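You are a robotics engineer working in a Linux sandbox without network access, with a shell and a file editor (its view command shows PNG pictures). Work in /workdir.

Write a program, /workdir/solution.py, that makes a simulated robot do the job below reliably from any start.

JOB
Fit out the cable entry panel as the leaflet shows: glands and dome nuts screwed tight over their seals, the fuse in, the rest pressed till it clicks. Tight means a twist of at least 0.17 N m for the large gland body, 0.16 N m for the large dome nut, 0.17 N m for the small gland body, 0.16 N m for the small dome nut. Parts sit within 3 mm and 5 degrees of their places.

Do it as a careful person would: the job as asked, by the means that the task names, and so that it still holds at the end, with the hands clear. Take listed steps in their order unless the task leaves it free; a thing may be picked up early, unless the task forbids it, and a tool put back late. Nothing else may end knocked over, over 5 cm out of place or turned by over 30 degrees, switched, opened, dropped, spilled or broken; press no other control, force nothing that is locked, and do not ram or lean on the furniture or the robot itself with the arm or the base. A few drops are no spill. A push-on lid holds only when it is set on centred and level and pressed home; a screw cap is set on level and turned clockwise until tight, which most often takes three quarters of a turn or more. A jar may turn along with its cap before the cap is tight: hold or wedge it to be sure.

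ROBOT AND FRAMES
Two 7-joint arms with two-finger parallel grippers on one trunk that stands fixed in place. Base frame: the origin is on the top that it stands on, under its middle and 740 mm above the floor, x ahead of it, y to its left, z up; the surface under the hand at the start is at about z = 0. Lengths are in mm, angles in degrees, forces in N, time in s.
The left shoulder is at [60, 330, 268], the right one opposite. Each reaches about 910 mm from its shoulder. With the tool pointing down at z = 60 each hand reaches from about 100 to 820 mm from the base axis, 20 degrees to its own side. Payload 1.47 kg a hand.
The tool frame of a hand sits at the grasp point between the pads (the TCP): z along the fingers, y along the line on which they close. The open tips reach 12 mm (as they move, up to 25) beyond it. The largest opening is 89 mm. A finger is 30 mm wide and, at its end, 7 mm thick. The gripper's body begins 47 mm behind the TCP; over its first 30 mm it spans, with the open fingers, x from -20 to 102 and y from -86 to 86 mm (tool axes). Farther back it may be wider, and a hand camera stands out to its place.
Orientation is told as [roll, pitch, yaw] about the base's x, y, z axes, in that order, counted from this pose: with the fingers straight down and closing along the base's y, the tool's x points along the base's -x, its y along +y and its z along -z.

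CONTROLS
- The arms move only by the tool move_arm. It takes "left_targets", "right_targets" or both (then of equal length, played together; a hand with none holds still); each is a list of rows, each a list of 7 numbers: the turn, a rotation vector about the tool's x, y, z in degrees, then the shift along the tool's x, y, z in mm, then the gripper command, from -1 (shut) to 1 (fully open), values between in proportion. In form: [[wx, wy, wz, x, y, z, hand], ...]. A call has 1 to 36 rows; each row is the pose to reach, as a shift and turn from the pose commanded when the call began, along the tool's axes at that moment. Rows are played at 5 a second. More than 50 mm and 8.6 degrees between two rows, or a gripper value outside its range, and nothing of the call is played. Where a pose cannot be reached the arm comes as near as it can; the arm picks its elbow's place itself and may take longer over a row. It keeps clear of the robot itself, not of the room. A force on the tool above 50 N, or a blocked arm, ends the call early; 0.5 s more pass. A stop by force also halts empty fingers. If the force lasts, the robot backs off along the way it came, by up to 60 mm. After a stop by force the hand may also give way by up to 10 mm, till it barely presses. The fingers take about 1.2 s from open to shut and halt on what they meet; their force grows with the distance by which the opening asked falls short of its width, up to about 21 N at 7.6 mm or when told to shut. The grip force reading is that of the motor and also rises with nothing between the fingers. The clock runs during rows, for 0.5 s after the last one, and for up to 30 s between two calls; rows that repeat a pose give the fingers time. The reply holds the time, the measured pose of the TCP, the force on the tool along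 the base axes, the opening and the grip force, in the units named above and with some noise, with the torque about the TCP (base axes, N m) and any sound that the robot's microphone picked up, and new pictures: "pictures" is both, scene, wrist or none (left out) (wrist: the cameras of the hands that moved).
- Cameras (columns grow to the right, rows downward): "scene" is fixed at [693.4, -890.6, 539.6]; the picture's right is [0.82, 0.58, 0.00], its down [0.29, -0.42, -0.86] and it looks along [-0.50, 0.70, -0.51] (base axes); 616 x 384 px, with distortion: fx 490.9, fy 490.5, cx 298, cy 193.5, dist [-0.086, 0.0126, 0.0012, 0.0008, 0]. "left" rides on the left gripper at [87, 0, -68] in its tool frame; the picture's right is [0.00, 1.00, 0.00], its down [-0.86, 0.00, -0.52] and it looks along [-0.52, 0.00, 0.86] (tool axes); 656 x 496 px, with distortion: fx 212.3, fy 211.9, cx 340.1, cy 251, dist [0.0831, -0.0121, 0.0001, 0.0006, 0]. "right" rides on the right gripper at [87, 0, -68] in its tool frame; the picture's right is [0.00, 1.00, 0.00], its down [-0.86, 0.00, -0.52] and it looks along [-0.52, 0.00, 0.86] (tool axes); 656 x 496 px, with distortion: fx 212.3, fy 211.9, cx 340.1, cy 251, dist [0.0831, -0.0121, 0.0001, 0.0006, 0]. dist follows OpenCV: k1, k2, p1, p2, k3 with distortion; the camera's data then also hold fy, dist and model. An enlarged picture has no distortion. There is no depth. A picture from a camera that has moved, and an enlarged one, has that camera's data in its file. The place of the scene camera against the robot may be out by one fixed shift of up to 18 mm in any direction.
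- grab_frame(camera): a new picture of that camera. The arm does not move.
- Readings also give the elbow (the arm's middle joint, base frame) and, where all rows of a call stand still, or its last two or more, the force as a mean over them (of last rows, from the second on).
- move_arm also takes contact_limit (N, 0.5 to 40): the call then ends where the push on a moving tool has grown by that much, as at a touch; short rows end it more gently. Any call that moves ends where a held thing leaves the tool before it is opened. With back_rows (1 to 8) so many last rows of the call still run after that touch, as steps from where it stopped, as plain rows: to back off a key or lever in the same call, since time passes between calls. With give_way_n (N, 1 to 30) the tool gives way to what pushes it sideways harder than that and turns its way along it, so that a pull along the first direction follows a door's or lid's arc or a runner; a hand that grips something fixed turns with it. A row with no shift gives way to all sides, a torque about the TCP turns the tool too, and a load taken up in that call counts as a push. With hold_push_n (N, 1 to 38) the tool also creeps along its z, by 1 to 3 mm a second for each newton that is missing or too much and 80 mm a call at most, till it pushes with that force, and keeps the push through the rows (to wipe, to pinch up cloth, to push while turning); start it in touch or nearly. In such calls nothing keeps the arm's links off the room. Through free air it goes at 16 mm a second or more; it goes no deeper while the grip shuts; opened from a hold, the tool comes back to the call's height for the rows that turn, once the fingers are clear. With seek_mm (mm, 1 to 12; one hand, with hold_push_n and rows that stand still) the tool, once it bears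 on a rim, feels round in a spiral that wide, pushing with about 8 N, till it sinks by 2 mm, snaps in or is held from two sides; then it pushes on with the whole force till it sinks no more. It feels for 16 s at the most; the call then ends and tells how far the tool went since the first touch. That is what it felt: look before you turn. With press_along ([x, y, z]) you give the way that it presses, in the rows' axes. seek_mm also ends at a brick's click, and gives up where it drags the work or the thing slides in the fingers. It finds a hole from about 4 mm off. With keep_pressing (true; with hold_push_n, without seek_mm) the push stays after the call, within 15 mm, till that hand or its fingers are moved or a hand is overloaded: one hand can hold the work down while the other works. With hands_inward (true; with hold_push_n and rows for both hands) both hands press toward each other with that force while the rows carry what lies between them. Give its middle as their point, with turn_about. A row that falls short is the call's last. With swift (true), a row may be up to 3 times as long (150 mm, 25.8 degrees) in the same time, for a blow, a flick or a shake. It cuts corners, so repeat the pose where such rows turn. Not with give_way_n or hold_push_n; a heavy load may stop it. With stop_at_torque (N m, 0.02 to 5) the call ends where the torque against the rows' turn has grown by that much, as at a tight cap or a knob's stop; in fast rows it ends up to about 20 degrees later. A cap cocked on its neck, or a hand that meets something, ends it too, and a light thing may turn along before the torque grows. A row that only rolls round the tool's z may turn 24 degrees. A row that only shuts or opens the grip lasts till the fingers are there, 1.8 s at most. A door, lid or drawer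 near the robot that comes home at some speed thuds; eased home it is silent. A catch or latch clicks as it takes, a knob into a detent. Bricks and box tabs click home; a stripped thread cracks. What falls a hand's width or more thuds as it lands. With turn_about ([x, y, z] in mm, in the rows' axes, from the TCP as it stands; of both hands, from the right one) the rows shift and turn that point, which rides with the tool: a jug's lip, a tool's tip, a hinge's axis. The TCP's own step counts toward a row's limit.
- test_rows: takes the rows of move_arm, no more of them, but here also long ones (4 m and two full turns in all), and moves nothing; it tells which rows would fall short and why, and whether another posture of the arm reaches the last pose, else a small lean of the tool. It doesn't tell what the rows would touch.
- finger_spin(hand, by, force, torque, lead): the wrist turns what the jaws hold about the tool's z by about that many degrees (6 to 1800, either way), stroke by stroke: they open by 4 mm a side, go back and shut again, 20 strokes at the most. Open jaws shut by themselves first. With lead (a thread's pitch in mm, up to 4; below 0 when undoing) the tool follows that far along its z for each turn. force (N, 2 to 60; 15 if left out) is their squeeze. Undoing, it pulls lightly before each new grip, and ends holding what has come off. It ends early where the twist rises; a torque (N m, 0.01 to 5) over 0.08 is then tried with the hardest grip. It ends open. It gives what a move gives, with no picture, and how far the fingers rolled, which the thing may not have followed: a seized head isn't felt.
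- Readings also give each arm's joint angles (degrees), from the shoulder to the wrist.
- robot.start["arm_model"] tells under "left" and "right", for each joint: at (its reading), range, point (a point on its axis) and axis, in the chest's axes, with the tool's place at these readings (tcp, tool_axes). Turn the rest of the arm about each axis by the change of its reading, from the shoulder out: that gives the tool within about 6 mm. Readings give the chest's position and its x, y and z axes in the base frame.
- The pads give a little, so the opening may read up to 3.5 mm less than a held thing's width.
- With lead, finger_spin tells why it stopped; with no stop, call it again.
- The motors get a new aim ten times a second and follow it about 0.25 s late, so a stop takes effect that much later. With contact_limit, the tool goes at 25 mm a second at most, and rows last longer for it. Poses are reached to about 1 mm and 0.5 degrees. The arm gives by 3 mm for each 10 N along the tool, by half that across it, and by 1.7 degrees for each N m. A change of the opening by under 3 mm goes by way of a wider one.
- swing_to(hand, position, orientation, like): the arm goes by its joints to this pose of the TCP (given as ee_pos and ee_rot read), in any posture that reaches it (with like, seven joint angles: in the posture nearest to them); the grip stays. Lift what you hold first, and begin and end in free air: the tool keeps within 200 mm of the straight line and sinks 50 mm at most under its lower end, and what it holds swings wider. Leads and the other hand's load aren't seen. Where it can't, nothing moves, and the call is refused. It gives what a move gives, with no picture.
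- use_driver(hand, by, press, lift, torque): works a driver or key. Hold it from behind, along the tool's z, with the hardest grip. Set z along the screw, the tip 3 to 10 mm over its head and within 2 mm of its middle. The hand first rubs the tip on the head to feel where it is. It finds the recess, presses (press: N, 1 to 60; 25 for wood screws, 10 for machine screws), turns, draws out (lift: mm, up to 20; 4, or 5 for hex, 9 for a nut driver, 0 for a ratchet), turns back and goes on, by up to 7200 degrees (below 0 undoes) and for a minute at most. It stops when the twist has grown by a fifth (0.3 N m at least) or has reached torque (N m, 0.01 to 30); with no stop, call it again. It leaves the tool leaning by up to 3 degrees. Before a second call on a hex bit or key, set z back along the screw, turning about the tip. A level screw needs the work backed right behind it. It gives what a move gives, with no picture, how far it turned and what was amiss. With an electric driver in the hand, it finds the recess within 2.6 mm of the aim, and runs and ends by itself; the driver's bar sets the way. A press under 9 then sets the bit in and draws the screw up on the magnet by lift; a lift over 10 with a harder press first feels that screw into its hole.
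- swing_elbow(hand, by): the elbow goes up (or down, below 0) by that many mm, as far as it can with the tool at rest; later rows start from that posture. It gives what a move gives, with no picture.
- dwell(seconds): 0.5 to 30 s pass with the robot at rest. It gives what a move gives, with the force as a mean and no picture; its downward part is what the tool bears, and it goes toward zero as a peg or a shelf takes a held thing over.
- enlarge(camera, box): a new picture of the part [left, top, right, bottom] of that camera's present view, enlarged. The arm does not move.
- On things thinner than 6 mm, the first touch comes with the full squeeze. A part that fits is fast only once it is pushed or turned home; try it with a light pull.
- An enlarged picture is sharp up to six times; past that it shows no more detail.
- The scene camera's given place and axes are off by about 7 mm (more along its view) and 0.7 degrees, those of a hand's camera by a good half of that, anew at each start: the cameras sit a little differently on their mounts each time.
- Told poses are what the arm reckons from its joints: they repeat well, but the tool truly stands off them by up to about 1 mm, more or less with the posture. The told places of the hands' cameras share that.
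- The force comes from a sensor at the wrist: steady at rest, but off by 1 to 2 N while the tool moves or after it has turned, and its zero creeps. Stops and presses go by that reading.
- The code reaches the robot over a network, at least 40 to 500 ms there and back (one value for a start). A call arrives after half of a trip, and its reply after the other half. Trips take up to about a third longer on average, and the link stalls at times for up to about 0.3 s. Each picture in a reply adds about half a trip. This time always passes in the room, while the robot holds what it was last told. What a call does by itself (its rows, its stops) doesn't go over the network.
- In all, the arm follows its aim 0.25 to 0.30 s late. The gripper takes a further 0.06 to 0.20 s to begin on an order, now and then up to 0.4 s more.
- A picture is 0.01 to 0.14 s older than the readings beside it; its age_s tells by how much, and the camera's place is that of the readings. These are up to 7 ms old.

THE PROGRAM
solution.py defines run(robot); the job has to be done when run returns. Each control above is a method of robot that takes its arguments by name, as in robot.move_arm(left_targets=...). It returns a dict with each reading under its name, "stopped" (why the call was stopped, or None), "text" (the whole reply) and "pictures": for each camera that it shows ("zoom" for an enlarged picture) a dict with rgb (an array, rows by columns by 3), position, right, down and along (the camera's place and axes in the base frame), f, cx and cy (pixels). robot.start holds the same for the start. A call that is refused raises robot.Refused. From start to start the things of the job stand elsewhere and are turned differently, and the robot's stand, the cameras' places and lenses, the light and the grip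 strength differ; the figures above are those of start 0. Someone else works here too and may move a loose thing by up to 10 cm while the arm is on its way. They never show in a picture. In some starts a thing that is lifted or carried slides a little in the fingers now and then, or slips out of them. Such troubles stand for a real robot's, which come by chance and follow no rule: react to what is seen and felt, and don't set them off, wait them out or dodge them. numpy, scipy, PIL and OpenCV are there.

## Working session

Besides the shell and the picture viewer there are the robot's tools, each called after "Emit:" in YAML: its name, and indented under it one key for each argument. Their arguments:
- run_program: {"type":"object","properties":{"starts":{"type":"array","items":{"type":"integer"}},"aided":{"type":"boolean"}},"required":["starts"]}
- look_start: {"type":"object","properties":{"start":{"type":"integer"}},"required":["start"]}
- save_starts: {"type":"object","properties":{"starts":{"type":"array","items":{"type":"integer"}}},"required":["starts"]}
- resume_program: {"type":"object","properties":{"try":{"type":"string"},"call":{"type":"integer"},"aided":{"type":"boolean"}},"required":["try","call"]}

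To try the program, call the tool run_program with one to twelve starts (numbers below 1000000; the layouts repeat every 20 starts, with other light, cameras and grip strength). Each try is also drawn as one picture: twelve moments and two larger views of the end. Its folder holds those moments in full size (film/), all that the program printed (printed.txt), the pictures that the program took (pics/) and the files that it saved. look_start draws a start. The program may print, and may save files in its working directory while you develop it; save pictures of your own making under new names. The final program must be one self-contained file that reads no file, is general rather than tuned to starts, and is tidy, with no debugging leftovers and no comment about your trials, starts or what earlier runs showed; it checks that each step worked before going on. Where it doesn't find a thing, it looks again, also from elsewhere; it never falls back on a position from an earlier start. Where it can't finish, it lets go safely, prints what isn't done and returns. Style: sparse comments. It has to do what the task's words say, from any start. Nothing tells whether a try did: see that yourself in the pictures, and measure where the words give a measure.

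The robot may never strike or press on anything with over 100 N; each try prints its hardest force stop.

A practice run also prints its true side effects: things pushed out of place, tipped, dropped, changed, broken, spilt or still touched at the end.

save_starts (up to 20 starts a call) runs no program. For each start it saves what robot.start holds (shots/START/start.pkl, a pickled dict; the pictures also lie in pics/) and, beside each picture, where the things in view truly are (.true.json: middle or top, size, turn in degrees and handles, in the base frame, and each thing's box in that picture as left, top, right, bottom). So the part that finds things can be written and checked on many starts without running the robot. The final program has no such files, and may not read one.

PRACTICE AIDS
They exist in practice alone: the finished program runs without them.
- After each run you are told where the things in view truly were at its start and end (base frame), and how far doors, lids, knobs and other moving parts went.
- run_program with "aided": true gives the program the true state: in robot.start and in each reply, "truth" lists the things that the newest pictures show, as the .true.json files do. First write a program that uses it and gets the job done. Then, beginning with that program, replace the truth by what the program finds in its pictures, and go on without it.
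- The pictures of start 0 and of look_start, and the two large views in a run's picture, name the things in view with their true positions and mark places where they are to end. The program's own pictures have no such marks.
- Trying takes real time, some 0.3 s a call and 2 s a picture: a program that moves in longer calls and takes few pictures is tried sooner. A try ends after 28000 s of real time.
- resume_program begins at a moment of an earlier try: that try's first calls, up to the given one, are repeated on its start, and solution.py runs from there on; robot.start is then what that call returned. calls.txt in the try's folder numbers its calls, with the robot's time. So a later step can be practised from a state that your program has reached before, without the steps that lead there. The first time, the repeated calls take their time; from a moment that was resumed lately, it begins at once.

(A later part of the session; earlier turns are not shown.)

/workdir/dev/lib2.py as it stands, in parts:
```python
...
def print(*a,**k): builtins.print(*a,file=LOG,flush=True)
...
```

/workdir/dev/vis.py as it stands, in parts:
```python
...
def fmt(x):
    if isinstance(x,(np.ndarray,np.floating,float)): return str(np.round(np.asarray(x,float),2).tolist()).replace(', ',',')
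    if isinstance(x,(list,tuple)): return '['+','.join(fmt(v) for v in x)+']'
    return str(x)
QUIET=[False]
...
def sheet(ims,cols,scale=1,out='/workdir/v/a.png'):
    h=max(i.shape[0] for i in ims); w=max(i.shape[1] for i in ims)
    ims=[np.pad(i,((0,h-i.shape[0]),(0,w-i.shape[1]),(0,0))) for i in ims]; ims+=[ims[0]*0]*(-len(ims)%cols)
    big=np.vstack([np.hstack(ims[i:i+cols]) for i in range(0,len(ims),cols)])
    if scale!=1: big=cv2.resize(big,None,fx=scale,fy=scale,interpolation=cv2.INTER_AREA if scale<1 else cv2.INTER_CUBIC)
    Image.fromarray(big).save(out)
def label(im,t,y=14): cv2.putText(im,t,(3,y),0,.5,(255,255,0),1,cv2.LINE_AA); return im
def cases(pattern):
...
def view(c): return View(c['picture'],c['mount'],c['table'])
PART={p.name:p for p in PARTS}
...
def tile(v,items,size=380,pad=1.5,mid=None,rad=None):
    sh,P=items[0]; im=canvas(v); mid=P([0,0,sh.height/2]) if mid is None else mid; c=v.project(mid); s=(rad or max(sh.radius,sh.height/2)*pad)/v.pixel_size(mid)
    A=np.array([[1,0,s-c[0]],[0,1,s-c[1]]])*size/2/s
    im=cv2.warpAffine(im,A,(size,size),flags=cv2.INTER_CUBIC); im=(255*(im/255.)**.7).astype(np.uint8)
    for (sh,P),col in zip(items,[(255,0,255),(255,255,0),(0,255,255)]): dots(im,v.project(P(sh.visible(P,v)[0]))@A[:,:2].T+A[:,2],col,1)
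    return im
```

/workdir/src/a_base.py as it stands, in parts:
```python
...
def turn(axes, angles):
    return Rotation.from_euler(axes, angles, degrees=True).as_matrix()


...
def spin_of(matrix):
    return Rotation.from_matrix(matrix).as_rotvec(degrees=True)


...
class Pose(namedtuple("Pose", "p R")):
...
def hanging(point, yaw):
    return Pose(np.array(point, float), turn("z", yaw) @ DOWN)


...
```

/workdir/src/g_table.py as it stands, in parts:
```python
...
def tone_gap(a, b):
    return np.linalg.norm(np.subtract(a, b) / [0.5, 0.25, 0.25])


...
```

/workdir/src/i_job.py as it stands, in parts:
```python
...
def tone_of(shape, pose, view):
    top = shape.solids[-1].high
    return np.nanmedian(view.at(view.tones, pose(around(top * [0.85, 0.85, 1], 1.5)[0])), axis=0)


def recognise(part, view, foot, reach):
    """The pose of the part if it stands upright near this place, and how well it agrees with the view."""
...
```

```bash
cd /workdir && for s in 10 12 6; do echo "--- $s"; awk '/===== fuse$/{f=1} f' runs/019_start$s/log.txt | cut -c1-230 | head -42; done
```

```text
--- 10
198 ===== fuse
198   way to [247.5,41.82,125.0] -18.76 at 125.0
200    move 4  p[247.5,41.4,124.4] e[0.0,-0.42,-0.6] yaw104.4 F[-0.4,-0.6,0.3] M0.01 o15.3 q7 -37.7  
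200  examine [266.98,-44.48,4.0] [[fuse,0.72]] TRUTH e[-0.44,0.57,0.01] foot4.0 yaw-156.0 eyaw-0.0 tilt0
202    move 1  p[247.4,41.6,124.3] e[-0.1,-0.12,-0.55] yaw104.4 F[-0.3,-0.3,0.2] M0.00 o17.2 q7 -37.7  
202   way to [267.56,-43.43,72.15] -14.07 at 124.85
204    move 5  p[267.7,-43.5,72.1] e[0.14,-0.07,-0.05] yaw105.0 F[0.3,-0.5,-0.1] M0.00 o17.2 q7 1.3  
204  low 0.8 [-0.01,0.07,-0.02] TRUTH e[-0.0,1.03,0.22] foot4.0 yaw-156.0 eyaw-0.0 tilt0
205    move 2  p[267.6,-42.9,63.6] e[-0.4,0.07,-0.55] yaw105.0 F[0.3,-0.1,-0.2] M0.01 o17.2 q7 2.9  
206    move 5 {contact_limit:6} p[267.7,-43.2,52.5] e[-0.23,-0.24,-0.15] yaw105.0 F[-0.3,-0.1,0.1] M0.01 o17.2 q7 4.9  
208    move 1  p[267.7,-43.1,52.5] e[-0.23,-0.14,-0.15] yaw105.0 F[-0.2,-0.3,0.2] M0.01 o6.0 q7 4.9  
209    move 1  p[267.7,-43.2,52.5] e[-0.23,-0.24,-0.15] yaw105.0 F[-0.3,-0.2,0.2] M-0.01 o6.0 q7 4.9  
209   way to [248.72,122.0,114.28] -15.01 at 125.0
211    move 8  p[248.3,122.2,114.4] e[-0.42,0.2,0.12] yaw117.1 F[0.0,-0.3,0.2] M0.00 o6.0 q7 -39.5  
211  in hand 0.8 [-0.04,-0.21,-0.12] [0.27,0.26,-0.02] TRUTH e[-0.01,0.26,0.22] foot65.0 yaw-144.0 eyaw-0.0 tilt1
211  socket 0.97 [-0.03,0.21,0.0] [0.11,0.09,-20.0]
212    move 2  p[247.6,121.2,107.0] e[-0.5,-0.22,-0.14] yaw117.1 F[-0.4,-0.3,-0.1] M0.00 o6.0 q7 -39.6  
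214    move 28 {contact_limit:4.5} p[248.4,121.2,104.2] e[0.38,-0.19,23.56] yaw117.1 F[0.3,0.7,0.4] M0.00 o6.0 q7 -39.5 stopped in row 6 (: the force on the tool changed by as much as was asked; the c 
214  inserted 22.03 []
215    move 2  p[248.2,121.2,115.0] e[0.1,-0.22,0.86] yaw117.1 F[0.1,0.0,0.1] M0.00 o6.0 q7 -39.1  
215  in hand 0.76 [-0.06,-0.04,0.01] [-0.78,-0.23,-0.01] TRUTH e[-0.43,0.41,0.82] foot66.0 yaw-143.0 eyaw0.0 tilt1
215  socket 0.96 [-0.2,0.32,0.0] [-0.06,0.2,-20.0]
217    move 2  p[246.4,121.1,107.3] e[-0.04,0.23,0.16] yaw117.1 F[0.2,0.0,-0.1] M0.00 o6.0 q7 -38.7  
218    move 28 {contact_limit:4.5} p[247.3,120.9,104.4] e[0.87,-0.05,23.76] yaw117.1 F[-0.2,0.5,0.9] M-0.01 o6.0 q7 -38.7 stopped in row 6 (: the force on the tool changed by as much as was asked; the c 
218  inserted 22.24 []
220    move 2  p[246.2,120.9,114.1] e[-0.24,0.03,-0.04] yaw117.1 F[-0.3,-0.1,-0.1] M0.00 o6.0 q7 -38.6  
220  in hand 0.6 [-0.04,-0.78,0.03] [-0.01,-0.22,0.0] TRUTH e[0.56,0.17,0.9] foot65.0 yaw-143.0 eyaw0.0 tilt1
220  socket 0.97 [-0.1,0.36,0.0] [0.05,0.24,-20.0]
221    move 2  p[245.4,120.2,107.0] e[0.4,-0.0,-0.2] yaw117.1 F[-0.1,-0.2,0.0] M0.00 o6.0 q7 -38.4  
222    move 28 {contact_limit:4.5} p[245.5,120.1,105.1] e[0.36,-0.1,24.4] yaw117.1 F[0.0,-0.3,0.2] M0.01 o6.0 q7 -38.3 stopped in row 4 (: the force on the tool changed by as much as was asked; the c 
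222  inserted 22.92 []
223    move 2  p[244.9,120.5,113.9] e[-0.1,0.3,-0.3] yaw117.1 F[0.2,0.2,-0.3] M-0.01 o6.0 q7 -38.3  
223  in hand 0.52 [0.17,-0.2,0.09] [-0.76,0.37,-0.0] TRUTH e[0.35,0.73,0.63] foot65.0 yaw-143.0 eyaw-0.0 tilt1
223  socket 0.96 [-0.19,0.36,0.0] [-0.04,0.24,-20.0]
225    move 2  p[243.7,118.8,107.6] e[0.34,-0.29,0.27] yaw117.1 F[0.5,0.3,0.1] M0.00 o6.0 q7 -37.2  
226    move 28 {contact_limit:4.5} p[243.9,118.5,105.0] e[0.42,-0.5,24.17] yaw117.1 F[-0.1,-0.6,0.1] M0.00 o6.0 q7 -37.2 stopped in row 5 (: the force on the tool changed by as much as was asked; the c 
226  inserted 22.76 []
227    move 2  p[243.7,118.9,114.1] e[0.34,-0.19,-0.23] yaw117.1 F[-0.1,-0.6,-0.2] M0.00 o6.0 q7 -37.2  
227 SETBACK fuse it does not go into its place
227   way to [272.16,-47.44,92.33] 108.9 at 125.0
232    move 17  p[272.5,-47.4,91.9] e[0.34,0.04,-0.43] yaw224.3 F[-0.3,-0.1,-0.3] M0.00 o6.0 q7 70.7  
235    move 22 {contact_limit:5} p[273.1,-47.6,65.4] e[0.82,-0.18,15.21] yaw224.3 F[0.1,0.4,0.3] M0.00 o6.0 q7 68.7 stopped in row 16 ): the force on the tool changed by as much as was asked; the  
--- 12
164 ===== fuse
164   way to [578.66,-158.17,125.0] -141.46 at 125.0
167    move 8  p[578.7,-158.0,124.6] e[0.04,0.17,-0.4] yaw56.9 F[-0.1,0.2,-0.3] M0.00 o39.6 q7 103.7  
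167  examine [534.11,-232.02,4.0] [[fuse,0.82]] TRUTH e[0.64,-0.21,0.02] foot4.0 yaw-44.0 eyaw-0.0 tilt0
169    move 1  p[578.7,-158.2,124.7] e[0.03,-0.06,-0.23] yaw56.8 F[-0.2,0.0,0.0] M0.00 o17.6 q7 103.8  
169   way to [534.64,-232.21,72.15] -131.64 at 124.93
170    move 5  p[535.0,-231.8,72.1] e[0.36,0.41,-0.05] yaw59.8 F[-0.1,-0.1,-0.2] M0.00 o17.6 q7 88.8  
170  low 0.85 [0.02,0.04,0.01] TRUTH e[0.71,-0.14,1.13] foot4.0 yaw-44.0 eyaw-0.0 tilt0
172    move 2  p[534.4,-232.2,64.2] e[-0.31,-0.06,0.05] yaw59.8 F[-0.2,0.0,-0.3] M0.01 o17.6 q7 88.5  
173    move 5 {contact_limit:6} p[534.7,-232.4,52.8] e[0.04,-0.25,0.15] yaw59.8 F[0.3,-0.2,0.1] M-0.01 o17.6 q7 87.9  
175    move 1  p[534.7,-232.3,52.8] e[0.04,-0.15,0.15] yaw59.8 F[0.1,-0.4,-0.2] M-0.01 o6.0 q7 87.9  
176    move 1  p[534.7,-232.3,52.8] e[0.04,-0.15,0.15] yaw59.8 F[0.0,-0.1,0.2] M-0.01 o6.0 q7 87.9  
176   way to [302.34,-175.6,113.67] -134.98 at 125.0
179    move 10  p[302.1,-176.0,114.1] e[-0.24,-0.4,0.43] yaw77.3 F[0.2,-0.2,0.1] M-0.01 o6.0 q7 86.5  
179  in hand 0.78 [0.38,-0.07,0.13] [-0.05,0.85,-0.0] TRUTH e[-0.13,0.0,1.29] foot65.0 yaw-27.0 eyaw0.0 tilt1
179  socket 0.96 [0.43,0.24,-0.0] [0.8,0.48,-20.0]
180    move 2  p[302.1,-175.9,107.0] e[-0.46,-0.57,0.2] yaw77.3 F[0.1,-0.2,0.1] M0.00 o6.0 q7 85.7  
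186    move 28 {contact_limit:4.5} p[303.2,-175.7,83.4] e[0.72,-0.27,3.1] yaw77.3 F[0.1,0.1,0.6] M0.00 o6.0 q7 84.7 stopped in row 26 d): the force on the tool changed by as much as was asked; the 
186  inserted 1.6 []
187    move 1  p[303.2,-175.7,83.4] e[0.72,-0.27,-0.02] yaw77.3 F[0.1,-0.2,0.3] M0.00 o16.0 q7 84.6  
188    move 3  p[303.0,-175.3,100.7] e[-0.17,-0.32,-0.03] yaw77.5 F[0.1,-0.1,0.1] M0.00 o16.0 q7 86.0  
188  inspect 0.9 <[303.18,-175.04,34.9] y17.5 t0.0> proud 3.9 TRUTH e[0.18,-0.04,0.9] foot34.0 yaw-27.0 eyaw-0.0 tilt0
190    move 1  p[303.0,-175.2,100.6] e[-0.09,-0.06,-0.11] yaw77.5 F[0.3,0.2,-0.1] M0.00 o0.0 q7 85.9  
194    move 20 {contact_limit:10} p[303.8,-174.7,90.8] e[0.71,0.44,9.07] yaw77.5 F[-0.1,-0.1,1.0] M-0.01 o0.0 q7 85.5 stopped in row 16 d): the force on the tool changed by as much as was asked; the 
194  pressed 4.07 []
195    move 2  p[302.9,-174.8,100.1] e[-0.27,0.18,-0.63] yaw77.5 F[-0.1,-0.2,-0.1] M0.00 o0.0 q7 86.0  
195  inspect 0.0 <[303.15,-174.95,28.83] y17.5 t0.0> proud -2.17 TRUTH e[0.15,0.05,-5.17] foot34.0 yaw-27.0 eyaw-0.0 tilt0
195 SETBACK fuse it is not in its place
197    move 7  p[302.5,-175.7,339.8] e[-0.54,-0.81,-0.2] yaw77.4 F[0.2,-0.2,-0.1] M0.01 o0.0 q7 90.5  
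198    move 1  p[302.5,-175.5,339.6] e[-0.36,-0.34,-0.33] yaw77.5 F[0.1,-0.2,-0.1] M0.01 o0.0 q7 90.5  
199    move 2  p[302.5,-174.5,339.6] e[-0.36,0.66,-0.4] yaw77.5 F[0.0,-0.2,-0.1] M0.01 o0.0 q7 90.6  
203    move 16  p[483.7,-254.5,340.1] e[0.23,0.83,0.1] yaw190.2 F[0.1,0.2,1.0] M-0.01 o0.0 q7 -7.9  
205    move 2  p[483.5,-254.5,340.1] e[-0.01,0.67,0.08] yaw190.1 F[0.5,0.1,0.8] M0.00 o0.0 q7 -7.8  
208    move 10  p[306.2,22.6,340.0] e[-0.44,0.36,0.0] yaw234.9 F[0.2,0.0,0.7] M0.01 o0.0 q7 -21.1  
209    move 2  p[306.4,22.3,340.0] e[-0.16,0.0,0.0] yaw234.8 F[0.1,0.0,0.7] M0.01 o0.0 q7 -21.1  
211    move 7  p[58.9,100.1,339.7] e[-1.1,0.1,-0.3] yaw269.9 F[-0.2,-0.1,0.4] M0.00 o0.0 q7 -39.0  
212    move 2  p[59.7,99.3,339.6] e[-0.12,-0.72,-0.4] yaw269.9 F[0.2,0.2,0.0] M0.01 o0.0 q7 -39.1  
218    move 22  p[413.3,-576.3,339.2] e[1.06,0.34,-0.8] yaw145.1 F[0.1,0.0,0.7] M0.01 o0.0 q7 -17.3  
218 rack <[535.11,-231.02,0.0] y138.0 t0.0> 0.84
218 stock 10 [[[565.0,-258.0],8],[[535.0,-231.0],3],[[505.0,-204.0],8],[[300.0,27.0],16],[[202.0,165.0],16],[[129.0,17.0],16],[[165.0,77.0],15],[[113.0,-119.0],14],[[521.0,-290.0],9],[[112.0,89.0],8]]
218 ===== fuse
218   way to [478.71,-270.11,125.0] 0.0 at 339.87
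--- 6
208 ===== fuse
208   way to [554.37,-268.43,125.0] 52.09 at 125.0
210    move 7  p[554.7,-268.7,124.7] e[0.33,-0.27,-0.3] yaw239.1 F[0.2,-0.4,0.1] M0.01 o39.9 q7 -78.6  
210  examine [599.93,-196.7,4.0] [[fuse,0.74]] TRUTH e[-0.03,0.59,0.0] foot4.0 yaw-74.0 eyaw-0.0 tilt0
212    move 1  p[554.4,-268.5,124.6] e[-0.08,0.02,-0.3] yaw239.1 F[0.1,-0.1,0.0] M0.01 o16.7 q7 -78.6  
212   way to [599.97,-195.41,72.15] 46.0 at 124.9
214    move 5  p[599.6,-194.5,72.3] e[-0.37,0.91,0.15] yaw240.2 F[-0.3,-0.1,0.1] M0.00 o16.7 q7 -74.3  
214  low 0.92 [-0.02,-0.05,-0.01] TRUTH e[0.05,0.48,0.64] foot4.0 yaw-74.0 eyaw-0.0 tilt0
215    move 2  p[599.6,-195.1,64.0] e[-0.45,0.42,-0.15] yaw240.0 F[-0.3,0.0,0.2] M0.00 o16.7 q7 -75.1  
216    move 5 {contact_limit:6} p[599.7,-195.1,52.3] e[-0.26,0.34,-0.35] yaw240.0 F[0.0,-0.1,-0.2] M0.00 o16.7 q7 -75.5  
218    move 1  p[599.8,-195.1,52.3] e[-0.16,0.34,-0.35] yaw240.0 F[0.1,-0.1,-0.3] M0.00 o6.1 q7 -75.5  
219    move 1  p[599.8,-195.1,52.3] e[-0.16,0.34,-0.35] yaw240.0 F[0.1,-0.3,-0.2] M0.00 o6.1 q7 -75.5  
219   way to [302.23,-245.89,113.67] 44.95 at 125.0
222    move 11  p[301.7,-245.8,114.1] e[-0.53,0.09,0.43] yaw244.2 F[-0.1,0.0,0.3] M0.00 o6.1 q7 -80.1  
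222  in hand 0.83 [-0.29,0.14,-0.27] [-0.51,0.05,-0.01] TRUTH e[0.51,0.52,0.7] foot66.0 yaw-70.0 eyaw0.0 tilt1
222  socket 0.98 [0.07,0.14,0.0] [0.26,-0.0,-20.0]
223    move 2  p[303.4,-245.8,106.8] e[0.01,0.15,0.43] yaw244.2 F[-0.1,0.1,0.1] M0.01 o6.1 q7 -80.2  
229    move 28 {contact_limit:4.5} p[303.5,-245.6,82.4] e[0.11,0.33,2.53] yaw244.2 F[0.0,-0.4,0.4] M0.00 o6.1 q7 -81.2 stopped in row 26 d): the force on the tool changed by as much as was asked; the 
229  inserted 1.01 []
230    move 1  p[303.5,-245.6,82.4] e[0.11,0.33,0.02] yaw244.2 F[0.4,-0.2,0.2] M-0.02 o16.0 q7 -81.2  
231    move 3  p[302.5,-246.0,100.9] e[0.04,0.14,0.17] yaw244.1 F[0.0,-0.2,-0.1] M-0.01 o16.0 q7 -80.4  
231  inspect 0.81 <[302.72,-246.26,28.52] y4.1 t0.0> proud -2.48 TRUTH e[-0.28,-0.26,-5.48] foot34.0 yaw-70.0 eyaw-0.0 tilt0
232    move 2  p[302.6,-245.7,102.7] e[0.12,0.37,0.2] yaw244.1 F[0.3,-0.2,0.0] M0.00 o16.0 q7 -80.3  
232 ===== fuse cap
232   way to [408.88,-313.04,125.0] 55.14 at 125.0
234    move 5  p[409.2,-312.9,125.1] e[0.32,0.14,0.1] yaw238.0 F[0.2,-0.3,-0.3] M-0.01 o16.0 q7 -80.5  
234  examine [455.07,-239.31,0.0] [[fuse cap,0.41]] TRUTH e[1.2,-0.2,0.02] foot0.0 yaw-18.0 eyaw-0.0 tilt0
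236    move 1  p[409.1,-312.6,125.0] e[0.14,0.4,-0.03] yaw238.0 F[-0.3,0.1,-0.1] M-0.01 o27.0 q7 -80.8  
236   way to [456.2,-239.2,50.95] 47.09 at 125.02
238    move 5  p[456.3,-238.6,51.4] e[0.1,0.6,0.45] yaw239.9 F[0.5,0.1,-0.1] M0.00 o27.0 q7 -72.0  
238  low 0.87 [-0.02,0.05,0.04] TRUTH e[0.05,-0.41,0.7] foot0.0 yaw-18.0 eyaw-0.0 tilt0
239    move 2  p[455.6,-239.5,42.6] e[0.55,-0.09,-0.35] yaw239.9 F[0.0,0.2,0.0] M0.00 o27.0 q7 -73.3  
240    move 6 {contact_limit:6} p[455.1,-239.6,29.0] e[-0.04,-0.18,0.55] yaw239.9 F[0.1,-0.3,0.1] M0.01 o27.0 q7 -75.6  
242    move 1  p[455.1,-239.6,28.9] e[-0.04,-0.18,0.45] yaw239.9 F[-0.2,-0.1,0.3] M0.00 o15.6 q7 -75.6  
243    move 1  p[455.1,-239.6,28.9] e[-0.04,-0.18,0.45] yaw239.9 F[0.0,-0.2,0.1] M0.01 o15.6 q7 -75.6  
243   way to [302.19,-246.29,101.2] 45.03 at 101.2
245    move 7  p[302.3,-246.5,100.7] e[0.11,-0.21,-0.5] yaw244.0 F[0.7,-0.1,0.2] M-0.01 o15.6 q7 -77.7  
245  in hand 0.83 [-0.05,-0.29,-0.01] [-0.13,-0.35,-0.0] TRUTH e[0.13,-0.16,0.51] foot72.0 yaw-14.0 eyaw-0.0 tilt0
245  socket 0.94 [0.07,-0.18,0.0] [0.27,-0.33,-20.0]
246    move 2  p[302.7,-247.5,94.6] e[-0.32,-0.48,0.42] yaw243.9 F[0.4,0.1,-0.1] M-0.01 o15.6 q7 -78.1  
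249    move 13 {contact_limit:8} p[303.0,-246.8,86.2] e[0.03,0.3,3.52] yaw243.9 F[-0.8,-0.2,1.0] M0.00 o15.6 q7 -78.3 stopped in row 11 d): the force on the tool changed by as much as was asked; the 
249  inserted 2.01 []
```

```bash
cd /workdir/dev && cat > t11.py <<'E'
from vis import *
cs=[c for c in cases('019_start10') if c['name']=='fuse' and c['tag']=='held']
ims=[]
for c in cs:
    v=view(c); held=Pose(*c['extra'][0]); base=Pose(*c['extra'][1]); h=c['hand']
    P=h@held
    print(fmt(h.p),fmt(spin_of(h.R@hanging([0,0,0],h.yaw).R.T)),'held',fmt(held.p),fmt(spin_of(P.R@turn('z',-P.yaw))),'foot',fmt(P.p),c['truth']['centre'],fmt(base.p))
    ims.append(tile(v,[(PART['fuse'].shape,P),(PART['fuse holder'].shape,base)],size=480,mid=P([0,0,2]),rad=30))
sheet(ims,2)
E
python3 t11.py
```

```text
[248.3,122.2,114.4] [-0.04,0.05,0.0] held [-0.06,-0.0,48.28] [-0.09,-0.09,-0.0] foot [248.23,122.22,66.12] [248.0, 122.0, 82.0] [248.72,121.97,25.0]
[248.2,121.2,115.0] [0.29,0.53,-0.01] held [-0.1,-0.21,48.17] [0.14,0.04,0.94] foot [247.89,121.63,66.84] [248.0, 121.0, 82.0] [248.72,121.97,25.0]
[246.2,120.9,114.1] [0.06,-0.45,-0.0] held [-0.16,-0.25,48.17] [-0.25,-0.14,1.83] foot [246.72,121.21,65.94] [246.0, 121.0, 81.0] [248.72,121.97,25.0]
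[244.9,120.5,113.9] [0.05,-0.45,-0.0] held [-0.2,-1.02,48.19] [-0.06,-0.03,2.7] foot [246.09,121.19,65.72] [245.0, 120.0, 81.0] [248.72,121.97,25.0]
```

View /workdir/v/a.png

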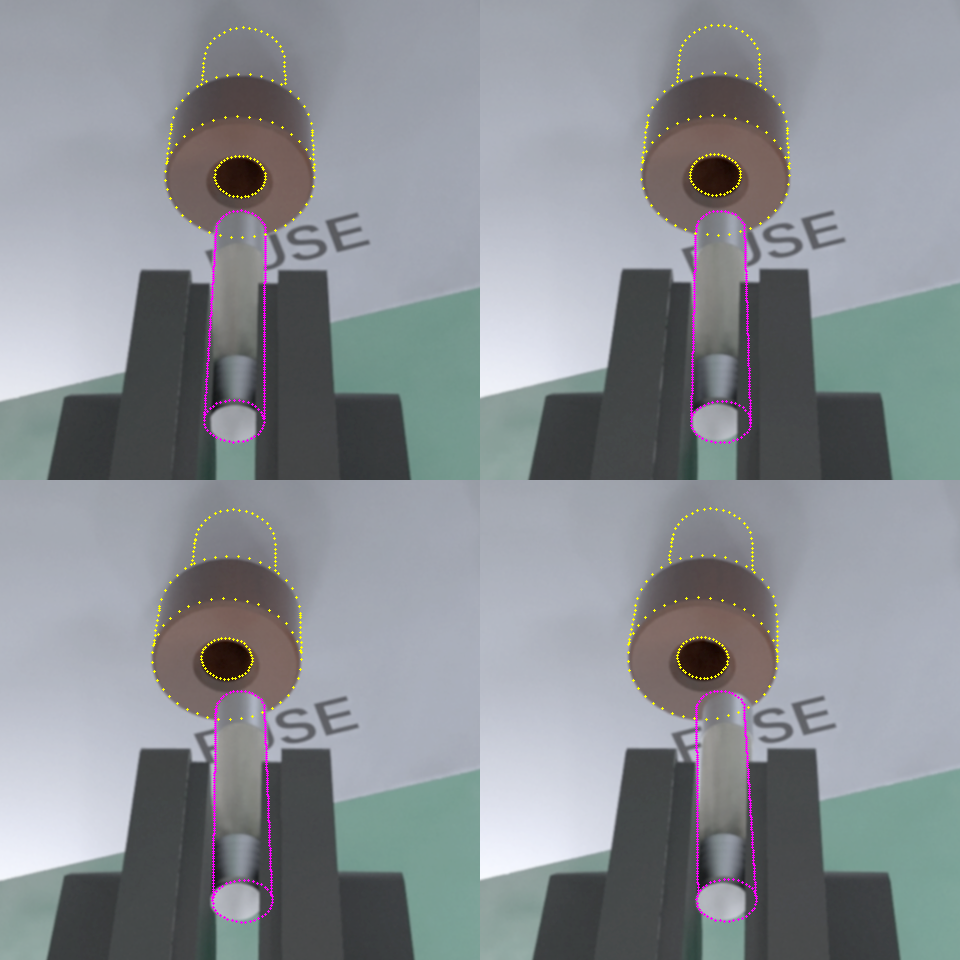

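```bash
cd /workdir && echo '--- 2'; awk '/===== mains/{f=1} f' runs/019_start2/log.txt | cut -c1-250 | head -48; echo '--- 3'; awk '/===== fuse holder/{f=1} f' runs/019_start3/log.txt | grep -v '   move' | cut -c1-250 | head -30; echo '--- 5'; awk '/===== mains/{f=1} f' runs/019_start5/log.txt | cut -c1-250 | head -40
```

```text
--- 2
102 ===== mains inlet
102   way to [233.52,90.56,125.0] -69.53 at 125.0
104    move 9  p[233.6,90.4,125.1] e[0.08,-0.16,0.1] yaw178.0 F[0.0,-0.3,0.5] M0.00 o31.6 q7 69.1  
104  examine [320.47,87.6,0.0] [[large gland body,0.27],[large dome nut,0.84],[mains inlet,0.3]] TRUTH e[0.22,-0.25,0.26] foot0.0 yaw7.0 eyaw0.0 tilt0
104   way to [452.28,-238.86,125.0] -87.04 at 125.02
108    move 12  p[452.8,-239.5,125.0] e[0.52,-0.64,0.0] yaw106.0 F[0.3,0.0,0.4] M0.00 o31.6 q7 90.1  
108  examine [476.32,-322.47,0.0] [[large gland body,0.27],[large dome nut,0.29],[mains inlet,0.66]] TRUTH e[0.25,-0.46,-0.42] foot0.0 yaw-10.0 eyaw-0.3 tilt0
111    move 1  p[452.6,-239.2,125.0] e[0.23,-0.24,0.0] yaw106.0 F[0.0,0.1,0.3] M0.01 o38.4 q7 90.1  
111   way to [477.25,-320.46,63.73] -11.66 at 125.0
114    move 11  p[477.2,-320.2,63.0] e[-0.05,0.26,-0.73] yaw169.8 F[-0.2,0.0,0.1] M0.00 o38.4 q7 3.1  
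114  low 0.71 [-0.1,0.23,-0.16] TRUTH e[0.01,-0.19,-0.14] foot0.0 yaw-10.0 eyaw-0.6 tilt0
115    move 2  p[476.9,-320.0,55.5] e[-0.11,0.19,-0.23] yaw169.7 F[-0.1,0.1,0.2] M0.01 o38.4 q7 1.8  
117    move 5 {contact_limit:6} p[477.1,-319.8,43.9] e[0.11,0.36,-0.33] yaw169.7 F[0.3,0.3,-0.1] M0.01 o38.4 q7 -0.3  
118    move 1  p[477.0,-319.5,43.9] e[0.01,0.66,-0.33] yaw169.8 F[0.2,-0.1,0.2] M0.00 o28.1 q7 -0.7  
119    move 1  p[476.9,-319.5,43.9] e[-0.09,0.66,-0.33] yaw169.8 F[0.1,-0.2,0.2] M0.00 o28.1 q7 -0.7  
119   way to [411.23,-213.28,98.54] -63.36 at 125.0
122    move 9  p[411.6,-213.5,98.3] e[0.37,-0.22,-0.24] yaw135.1 F[0.2,0.0,-0.3] M0.00 o28.1 q7 67.5  
122  in hand 0.72 [-0.24,-0.05,-0.27] [-0.05,0.3,0.15] TRUTH e[0.41,-0.49,0.53] foot54.0 yaw-45.0 eyaw0.8 tilt0
122  socket 0.71 [0.55,0.03,0.0] [0.55,0.03,0.0]
123    move 2  p[411.4,-214.7,90.9] e[-0.12,-0.54,-0.34] yaw135.1 F[0.3,-0.1,0.0] M0.01 o28.1 q7 66.7  
128    move 23 {contact_limit:8} p[412.2,-213.8,73.2] e[0.7,0.45,3.46] yaw135.1 F[0.2,0.3,0.5] M-0.01 o28.1 q7 64.8 stopped in row 23 d): the force on the tool changed by as much as was asked; the ['heard: snap']
128  inserted 1.94 [snap]
129    move 1  p[412.2,-213.9,73.1] e[0.7,0.35,-0.1] yaw135.1 F[0.2,0.0,-0.2] M-0.01 o38.1 q7 64.8  
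131    move 3  p[412.9,-213.2,93.7] e[0.95,0.22,0.47] yaw135.2 F[0.2,0.1,-0.5] M0.00 o38.1 q7 67.7  
131  inspect 0.77 <[411.85,-213.3,29.59] y-44.8 t0.0> proud 1.59 TRUTH e[-0.15,0.7,0.09] foot29.0 yaw-45.0 eyaw0.2 tilt0
132    move 1  p[412.9,-213.3,93.5] e[0.48,0.01,0.04] yaw135.2 F[0.1,0.1,-0.2] M-0.01 o31.3 q7 67.7  
137    move 20 {contact_limit:10} p[412.5,-213.3,74.8] e[0.08,0.01,0.27] yaw135.2 F[0.0,-0.1,0.2] M0.01 o31.3 q7 65.9  
137  pressed -4.73 [snap]
138    move 3  p[412.6,-213.1,93.5] e[0.65,0.32,0.27] yaw135.2 F[-0.3,0.2,0.0] M0.00 o31.3 q7 66.9  
138  inspect 0.77 <[411.8,-213.43,29.55] y-44.7 t0.0> proud 1.55 TRUTH e[-0.2,0.57,0.05] foot29.0 yaw-45.0 eyaw0.3 tilt0
139    move 1  p[412.5,-213.1,93.3] e[0.34,0.21,-0.02] yaw135.2 F[-0.4,0.0,0.0] M0.00 o31.3 q7 66.9  
144    move 20 {contact_limit:18} p[411.9,-213.0,74.2] e[-0.26,0.31,-0.33] yaw135.2 F[0.2,0.0,0.3] M0.01 o31.3 q7 65.0  
144  pressed -5.33 [snap]
145    move 3  p[411.5,-213.3,93.1] e[-0.45,0.12,-0.13] yaw135.2 F[0.4,0.1,0.2] M0.00 o31.3 q7 66.9  
145  inspect 0.73 <[411.81,-213.45,29.9] y-44.8 t0.0> proud 1.9 TRUTH e[-0.19,0.55,0.4] foot29.0 yaw-45.0 eyaw0.2 tilt0
146    move 1  p[411.3,-213.3,92.8] e[-0.53,0.09,-0.4] yaw135.2 F[0.3,0.1,0.2] M0.00 o31.3 q7 66.9  
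151    move 20 {contact_limit:28} p[411.8,-213.3,74.0] e[-0.03,0.09,-0.53] yaw135.2 F[0.0,-0.2,0.2] M0.01 o31.3 q7 64.9  
151  pressed -5.53 [snap]
152    move 3  p[412.0,-213.6,93.4] e[0.05,-0.18,0.17] yaw135.2 F[-0.1,0.0,0.0] M0.00 o31.3 q7 66.8  
152  inspect 0.76 <[411.77,-213.46,29.61] y-44.8 t0.0> proud 1.61 TRUTH e[-0.23,0.54,0.11] foot29.0 yaw-45.0 eyaw0.2 tilt0
152 TROUBLE the mains inlet does not go home
154    move 6  p[411.3,-213.1,219.8] e[-0.66,0.35,-0.2] yaw135.2 F[-0.1,0.0,-0.2] M0.00 o31.3 q7 72.0  
--- 3
105 ===== fuse holder
105   way to [498.54,-238.3,125.0] -69.68 at 125.0
107  examine [544.81,-311.97,4.0] [[fuse holder,0.0]] TRUTH e[-0.38,0.41,-0.42] foot4.0 yaw-33.0 eyaw-0.0 tilt0
129 rack <[579.17,-335.49,0.0] y147.0 t0.0> 0.82
129 stock 11 [[[613.0,-357.0],8],[[579.0,-335.0],3],[[546.0,-314.0],8],[[229.0,-8.0],17],[[26.0,-124.0],17],[[92.0,-70.0],16],[[274.0,95.0],16],[[157.0,2.0],15],[[530.0,-379.0],14],[[434.0,-356.0],10],[[183.0,58.0],8]]
129   way to [458.68,-316.62,125.0] 0.0 at 340.0
134  examine [545.63,-313.7,4.0] [[fuse holder,0.0]] TRUTH e[-0.65,0.22,-0.39] foot4.0 yaw-33.0 eyaw-0.0 tilt0
134   way to [525.83,-352.98,125.0] 0.0 at 125.0
135  examine [612.72,-357.27,4.0] [[fuse holder,0.0]] TRUTH e[67.41,-41.97,-0.49] foot4.0 yaw-33.0 eyaw-0.0 tilt0
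135   way to [492.18,-334.57,125.0] 0.0 at 125.0
137  examine [579.17,-334.49,4.0] [[fuse holder,0.0]] TRUTH e[32.99,-20.41,-0.52] foot4.0 yaw-33.0 eyaw-0.0 tilt0
137   way to [347.44,-349.8,125.0] 0.0 at 125.0
139  examine [434.23,-355.78,0.0] [[fuse holder,0.0]] TRUTH e[-114.83,-43.33,-4.49] foot4.0 yaw-33.0 eyaw-0.0 tilt0
139   way to [132.86,-81.72,125.0] 0.0 at 125.0
143  examine [157.36,1.76,0.0] [[fuse holder,0.0]] TRUTH e[-386.33,312.28,-4.52] foot4.0 yaw-33.0 eyaw-0.0 tilt0
172 rack <[579.17,-335.49,0.0] y147.0 t0.0> 0.84
172 stock 16 [[[613.0,-357.0],8],[[579.0,-335.0],3],[[546.0,-314.0],8],[[201.0,-666.0],27],[[235.0,-680.0],19],[[257.0,-695.0],18],[[274.0,94.0],17],[[230.0,-9.0],16],[[529.0,-379.0],15],[[28.0,-124.0],15],[[93.0,-69.0],14],[[159.0,1.0],13],[[434.0,-
172   way to [499.62,-239.86,125.0] -69.67 at 339.93
176  examine [545.63,-313.7,4.0] [[fuse holder,0.0]] TRUTH e[-0.52,0.24,-0.48] foot4.0 yaw-33.0 eyaw-0.0 tilt0
176   way to [594.37,-272.23,125.0] -84.0 at 125.0
178  examine [612.72,-357.27,4.0] [[fuse holder,0.0]] TRUTH e[67.31,-41.18,-0.48] foot4.0 yaw-33.0 eyaw-0.0 tilt0
178   way to [536.47,-259.69,125.0] -69.0 at 125.0
180  examine [576.17,-334.49,4.0] [[fuse holder,0.0]] TRUTH e[27.64,-20.28,-0.5] foot4.0 yaw-33.0 eyaw-0.0 tilt0
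180   way to [417.52,-270.58,125.0] -88.41 at 125.0
182  examine [434.16,-355.97,0.0] [[fuse holder,0.0]] TRUTH e[-115.04,-42.77,-4.49] foot4.0 yaw-33.0 eyaw-0.0 tilt0
182   way to [75.22,25.52,175.0] -104.15 at 175.0
186  examine [158.59,0.66,0.0] [[fuse holder,0.0]] TRUTH e[-385.67,314.49,-4.52] foot4.0 yaw-33.0 eyaw-0.0 tilt0
186 TROUBLE the fuse holder was not found standing on the table
--- 5
86 ===== mains inlet
86   way to [443.33,416.65,125.0] 131.05 at 125.0
90    move 10  p[443.2,416.2,125.3] e[-0.13,-0.45,0.3] yaw323.8 F[-0.1,-0.3,-0.2] M0.00 o2.4 q7 123.9  
90  examine [373.13,468.04,0.0] [[large gland body,0.79],[large dome nut,0.42],[mains inlet,0.38]] TRUTH e[0.18,-0.47,-0.51] foot0.0 yaw-118.0 eyaw1.7 tilt0
90   way to [122.56,206.13,135.0] 0.0 at 135.0
98    move 28  p[123.2,205.8,134.4] e[0.64,-0.33,-0.6] yaw117.1 F[0.2,0.1,-0.1] M0.00 o2.4 q7 -18.9  
98  examine [142.85,165.96,0.0] [[large gland body,0.2],[large dome nut,0.19],[mains inlet,0.7]] TRUTH e[0.36,0.17,-0.78] foot0.0 yaw-129.0 eyaw0.1 tilt0
98 TROUBLE the mains inlet is out of reach
100    move 4  p[122.9,206.7,220.7] e[0.21,0.64,0.7] yaw116.6 F[0.0,0.0,-0.3] M-0.01 o2.4 q7 -21.4  
```

```bash
cd /workdir/dev && cat > t12.py <<'E'
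from vis import *
import collections
T=collections.defaultdict(list)
for c in cases('01[89]_*'):
    if c['tag'] in('high',) and c['truth']:
        t=c['truth']; p=PART[c['name']]; foot=np.array(c['extra'])
        if np.hypot(*(foot[:2]-t['centre'][:2]))>6: continue
        v=view(c); QUIET[0]=True
        pose,s=recognise(p,v,foot,9 if p.kind!='fuse' else 2)
        T[p.name].append((c['run'],np.round(tone_of(p.shape,pose,v),2),round(s,2)))
for k,v in T.items():
    print(k,PART[k].tone)
    for x in v: print('   ',*x, round(tone_gap(x[1],PART[k].tone),2))
E
python3 t12.py; cat layouts.py | head -40
```

```text
large gland body (-0.55, 0, 0)
    018_start10 [-0.66 -0.04  0.02] 0.79 0.28
    018_start10 [-0.44 -0.04  0.03] 0.77 0.3
    018_start2 [-0.59 -0.02  0.01] 0.79 0.12
    018_start3 [-0.63 -0.02  0.01] 0.78 0.18
    019_start8 [-0.65 -0.02  0.01] 0.74 0.22
    019_start8 [-0.58 -0.01  0.02] 0.83 0.11
small gland body (0.35, 0, 0)
    018_start10 [ 0.67 -0.02 -0.  ] 0.77 0.64
    018_start2 [ 0.48 -0.01 -0.02] 0.7 0.27
    018_start2 [ 0.52 -0.01 -0.02] 0.72 0.35
    018_start3 [ 0.58 -0.   -0.02] 0.82 0.47
    019_start13 [ 0.52 -0.03 -0.01] 0.81 0.36
red gland seal (-0.1, 0.75, -0.25)
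    018_start10 [-0.12  0.75 -0.22] 0.57 0.13
    018_start10 [-0.1   0.75 -0.22] 0.56 0.12
    018_start10 [-0.14  0.74 -0.22] 0.57 0.15
    018_start10 [-0.19  0.75 -0.22] 0.57 0.22
    018_start10 [-0.12  0.74 -0.21] 0.57 0.17
    018_start2 [-0.34  0.76 -0.25] 0.65 0.48
    018_start2 [ 0.05  0.74 -0.21] 0.64 0.34
    018_start2 [ 0.13  0.74 -0.21] 0.64 0.49
    018_start2 [ 0.04  0.75 -0.21] 0.64 0.32
    018_start2 [ 0.06  0.75 -0.21] 0.62 0.36
    018_start3 [-0.39  0.76 -0.24] 0.61 0.58
    019_start8 [-0.06  0.78 -0.24] 0.67 0.15
blue gland seal (0, -0.5, 0.45)
    018_start3 [-0.3  -0.47  0.41] 0.64 0.63
    019_start13 [ 0.01 -0.46  0.44] 0.6 0.17
large dome nut (-0.55, 0, 0)
    018_start3 [-0.69 -0.02 -0.01] 0.72 0.29
    019_start8 [-0.25 -0.01  0.02] 0.88 0.61
small dome nut (0.35, 0, 0)
    018_start3 [ 0.54 -0.   -0.02] 0.69 0.39
    018_start3 [ 0.58 -0.   -0.02] 0.85 0.47
    018_start3 [ 0.62 -0.   -0.02] 0.85 0.55
    018_start3 [ 0.61 -0.   -0.02] 0.86 0.53
    018_start3 [ 0.6  -0.   -0.02] 0.86 0.51
    019_start13 [ 0.51 -0.03 -0.01] 0.65 0.34
green indicator (-0.3, -1.15, -0.6)
    019_start10 [-0.47 -1.18 -0.58] 0.24 0.37
    019_start10 [-0.27 -1.22 -0.58] 0.51 0.3
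    019_start12 [-0.36 -1.08 -0.59] 0.44 0.31
    019_start2 [-0.5  -1.17 -0.61] 0.31 0.41
    019_start2 [-0.04 -1.21 -0.6 ] 0.62 0.57
    019_start3 [-0.25 -1.2  -0.6 ] 0.62 0.22
    019_start5 [-0.49 -1.15 -0.62] 0.54 0.39
    019_start6 [-0.44 -1.08 -0.59] 0.29 0.4
    019_start6 [-0.07 -1.2  -0.62] 0.61 0.51
mains inlet (-0.55, 0, 0)
    019_start10 [-0.48 -0.03  0.03] 0.67 0.22
    019_start12 [-0.41 -0.   -0.01] 0.69 0.28
    019_start2 [-0.22 -0.    0.01] 0.67 0.66
    019_start3 [-0.42 -0.01 -0.  ] 0.7 0.26
    019_start6 [-0.53 -0.05 -0.01] 0.74 0.21
fuse holder (-0.55, 0.3, -0.2)
    019_start10 [-0.51  0.3  -0.15] 0.99 0.22
    019_start12 [ 0.05  0.21 -0.09] 1.0 1.33
    019_start3 [ 0.22  0.17 -0.06] 0.0 1.72
    019_start3 [ 0.23  0.19 -0.06] 0.0 1.71
    019_start3 [ 0.25  0.17 -0.05] 0.0 1.79
    019_start6 [-0.63  0.3  -0.21] 1.0 0.16
white grommet (0.6, 0, 0)
    019_start10 [ 0.49 -0.01 -0.04] 0.87 0.27
    019_start12 [ 0.87  0.   -0.04] 0.94 0.56
    019_start6 [ 0.75 -0.07 -0.04] 0.95 0.44
fuse (0.35, 0, 0)
    019_start10 [ 0.42 -0.05 -0.01] 0.66 0.25
    019_start10 [-0.48  0.   -0.07] 0.0 1.68
    019_start12 [ 0.64 -0.02 -0.  ] 0.75 0.59
    019_start6 [ 0.49 -0.07 -0.02] 0.73 0.4
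fuse cap (0.1, 0.5, -0.6)
    019_start6 [ 0.22  0.45 -0.54] 0.41 0.39
import json,glob,pickle,numpy as np,cv2
L={}
for s in list(range(22))+[30,50,70]:
    for f in glob.glob(f'/workdir/shots/{s}/pics/*.true.json'):
        for t in json.load(open(f))['things']: L.setdefault(s%20,{})[t['name']]=t
if __name__=='__main__':
    S=.36; W,H=int(1300*S),int(900*S)
    big=np.full((H*5,W*4,3),255,np.uint8)
    col={'large gland body':(0,0,0),'large dome nut':(60,60,60),'small gland body':(150,150,150),'small dome nut':(180,180,180),'red gland seal':(0,0,255),'blue gland seal':(255,0,0),'mains inlet':(128,0,128),'white grommet':(200,200,0),'fuse cap':(0,128,255),'green indicator':(0,200,0),'fuse holder':(20,60,120)}
    for s in range(20):
        im=np.full((H,W,3),255,np.uint8)
        px=lambda x,y:(int((650-y)*S),int((800-x)*S))
        for c,r in(((0,0),45),((60,330),63),((60,-330),63)): cv2.circle(im,px(*c),int(r*S),(0,0,0),1)
        for n,t in L[s].items():
            c=t['centre']
            if n in('leaflet','parts block'):
                a=np.radians(t['yaw']); M=np.array([[np.cos(a),-np.sin(a)],[np.sin(a),np.cos(a)]])
                P=np.array([[1,1],[1,-1],[-1,-1],[-1,1]])*np.array(t['size'][:2])/2@M.T+c[:2]
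                cv2.polylines(im,[np.array([px(*p) for p in P])],True,(100,100,100),1)
            elif n in col: cv2.circle(im,px(*c[:2]),int(t['size'][0]/2*S)+1,col[n],-1)
        cv2.putText(im,f'{s} n={len(L[s])}',(5,15),0,.5,(0,0,0)); cv2.rectangle(im,(0,0),(W-1,H-1),(0,0,0))
        big[s//4*H:s//4*H+H,s%4*W:s%4*W+W]=im
    cv2.imwrite('/workdir/v/a.png',big)
```

```bash
cd /workdir && ls runs/019_start5/pics | tail -8; ls shots/5 shots/5/pics
```

```text
063_zoom.json
063_zoom.png
069_zoom.json
069_zoom.png
073_zoom.json
073_zoom.png
078_zoom.json
078_zoom.png
shots/5:
pics
start.pkl

shots/5/pics:
000_left.json
000_left.png
000_left.true.json
000_right.json
000_right.png
000_right.true.json
000_scene.json
000_scene.png
000_scene.true.json
```

```bash
cd /workdir/dev && cat > t13.py <<'E'
from vis import *
ims=[]
seen=collections=None
import collections
n=collections.Counter()
for c in cases('019_*'):
    if c['tag'] in('high',) and c['truth'] and c['name'] in('green indicator','fuse holder','fuse cap'):
        t=c['truth']; p=PART[c['name']]; foot=np.array(c['extra'])
        if np.hypot(*(foot[:2]-t['centre'][:2]))>6: continue
        n[c['run'],c['name']]+=1
        if n[c['run'],c['name']]>(2 if 'green' in c['name'] else 1): continue
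        v=view(c); QUIET[0]=True
        pose,s=recognise(p,v,foot,9)
        ims.append(label(tile(v,[(p.shape,pose)],size=260,pad=1.6),f"{c['run'][4:]} {s:.2f}"))
sheet(ims,5)
E
python3 t13.py
```

```text
(no output)
```

View /workdir/v/a.png

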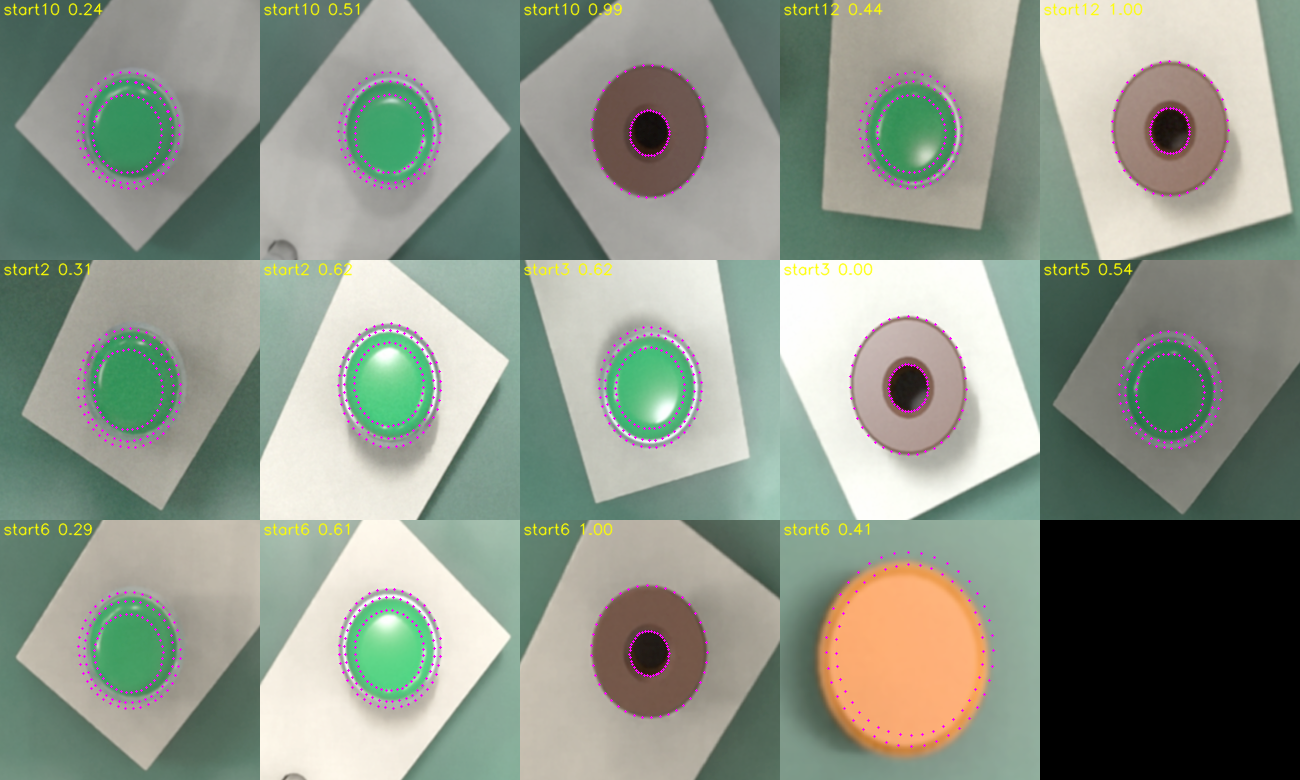

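```bash
cd /workdir/dev && cat > t14.py <<'E'
from vis import *
ims=[]
for c in cases('019_*'):
    if c['tag']=='held' and c['name'] in('green indicator','white grommet','fuse cap','fuse holder'):
        v=view(c); held=Pose(*c['extra'][0]); P=c['hand']@held; p=PART[c['name']]
        t=c['truth']
        print(c['run'],c['name'],c['opening'],fmt(P([0,0,t['size'][2]/2])-t['centre']),t['tilt'],t['size'])
        ims.append(label(tile(v,[(p.shape,P)],size=320,pad=1.6),f"{c['run'][4:]}"))
sheet(ims,4)
E
python3 t14.py
```

```text
019_start10 green indicator 21.6 [0.24,0.53,0.3] 0 [22.0, 22.0, 36.0]
019_start10 fuse holder 20.0 [0.01,0.55,-0.33] 0 [20.0, 20.0, 31.0]
019_start10 white grommet 28.8 [0.35,0.44,-3.46] 0 [30.0, 30.0, 17.0]
019_start12 green indicator 22.0 [-0.31,-0.08,-0.06] 0 [22.0, 22.0, 36.0]
019_start12 fuse holder 20.0 [0.27,0.04,0.01] 0 [20.0, 20.0, 31.0]
019_start12 white grommet 29.6 [0.5,0.5,1.35] 0 [30.0, 30.0, 17.0]
019_start2 green indicator 21.6 [-0.08,-0.23,0.63] 0 [22.0, 22.0, 36.0]
019_start3 green indicator 22.0 [-0.18,0.12,0.12] 0 [22.0, 22.0, 36.0]
019_start5 green indicator 21.6 [0.38,0.01,0.33] 0 [22.0, 22.0, 36.0]
019_start6 green indicator 21.7 [-0.57,0.45,-0.28] 0 [22.0, 22.0, 36.0]
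019_start6 fuse holder 20.1 [-0.24,-0.23,0.37] 0 [20.0, 20.0, 31.0]
019_start6 white grommet 30.0 [-0.56,-0.69,0.52] 0 [30.0, 30.0, 17.0]
019_start6 fuse cap 15.6 [0.33,-0.25,0.5] 0 [16.0, 16.0, 14.0]
```

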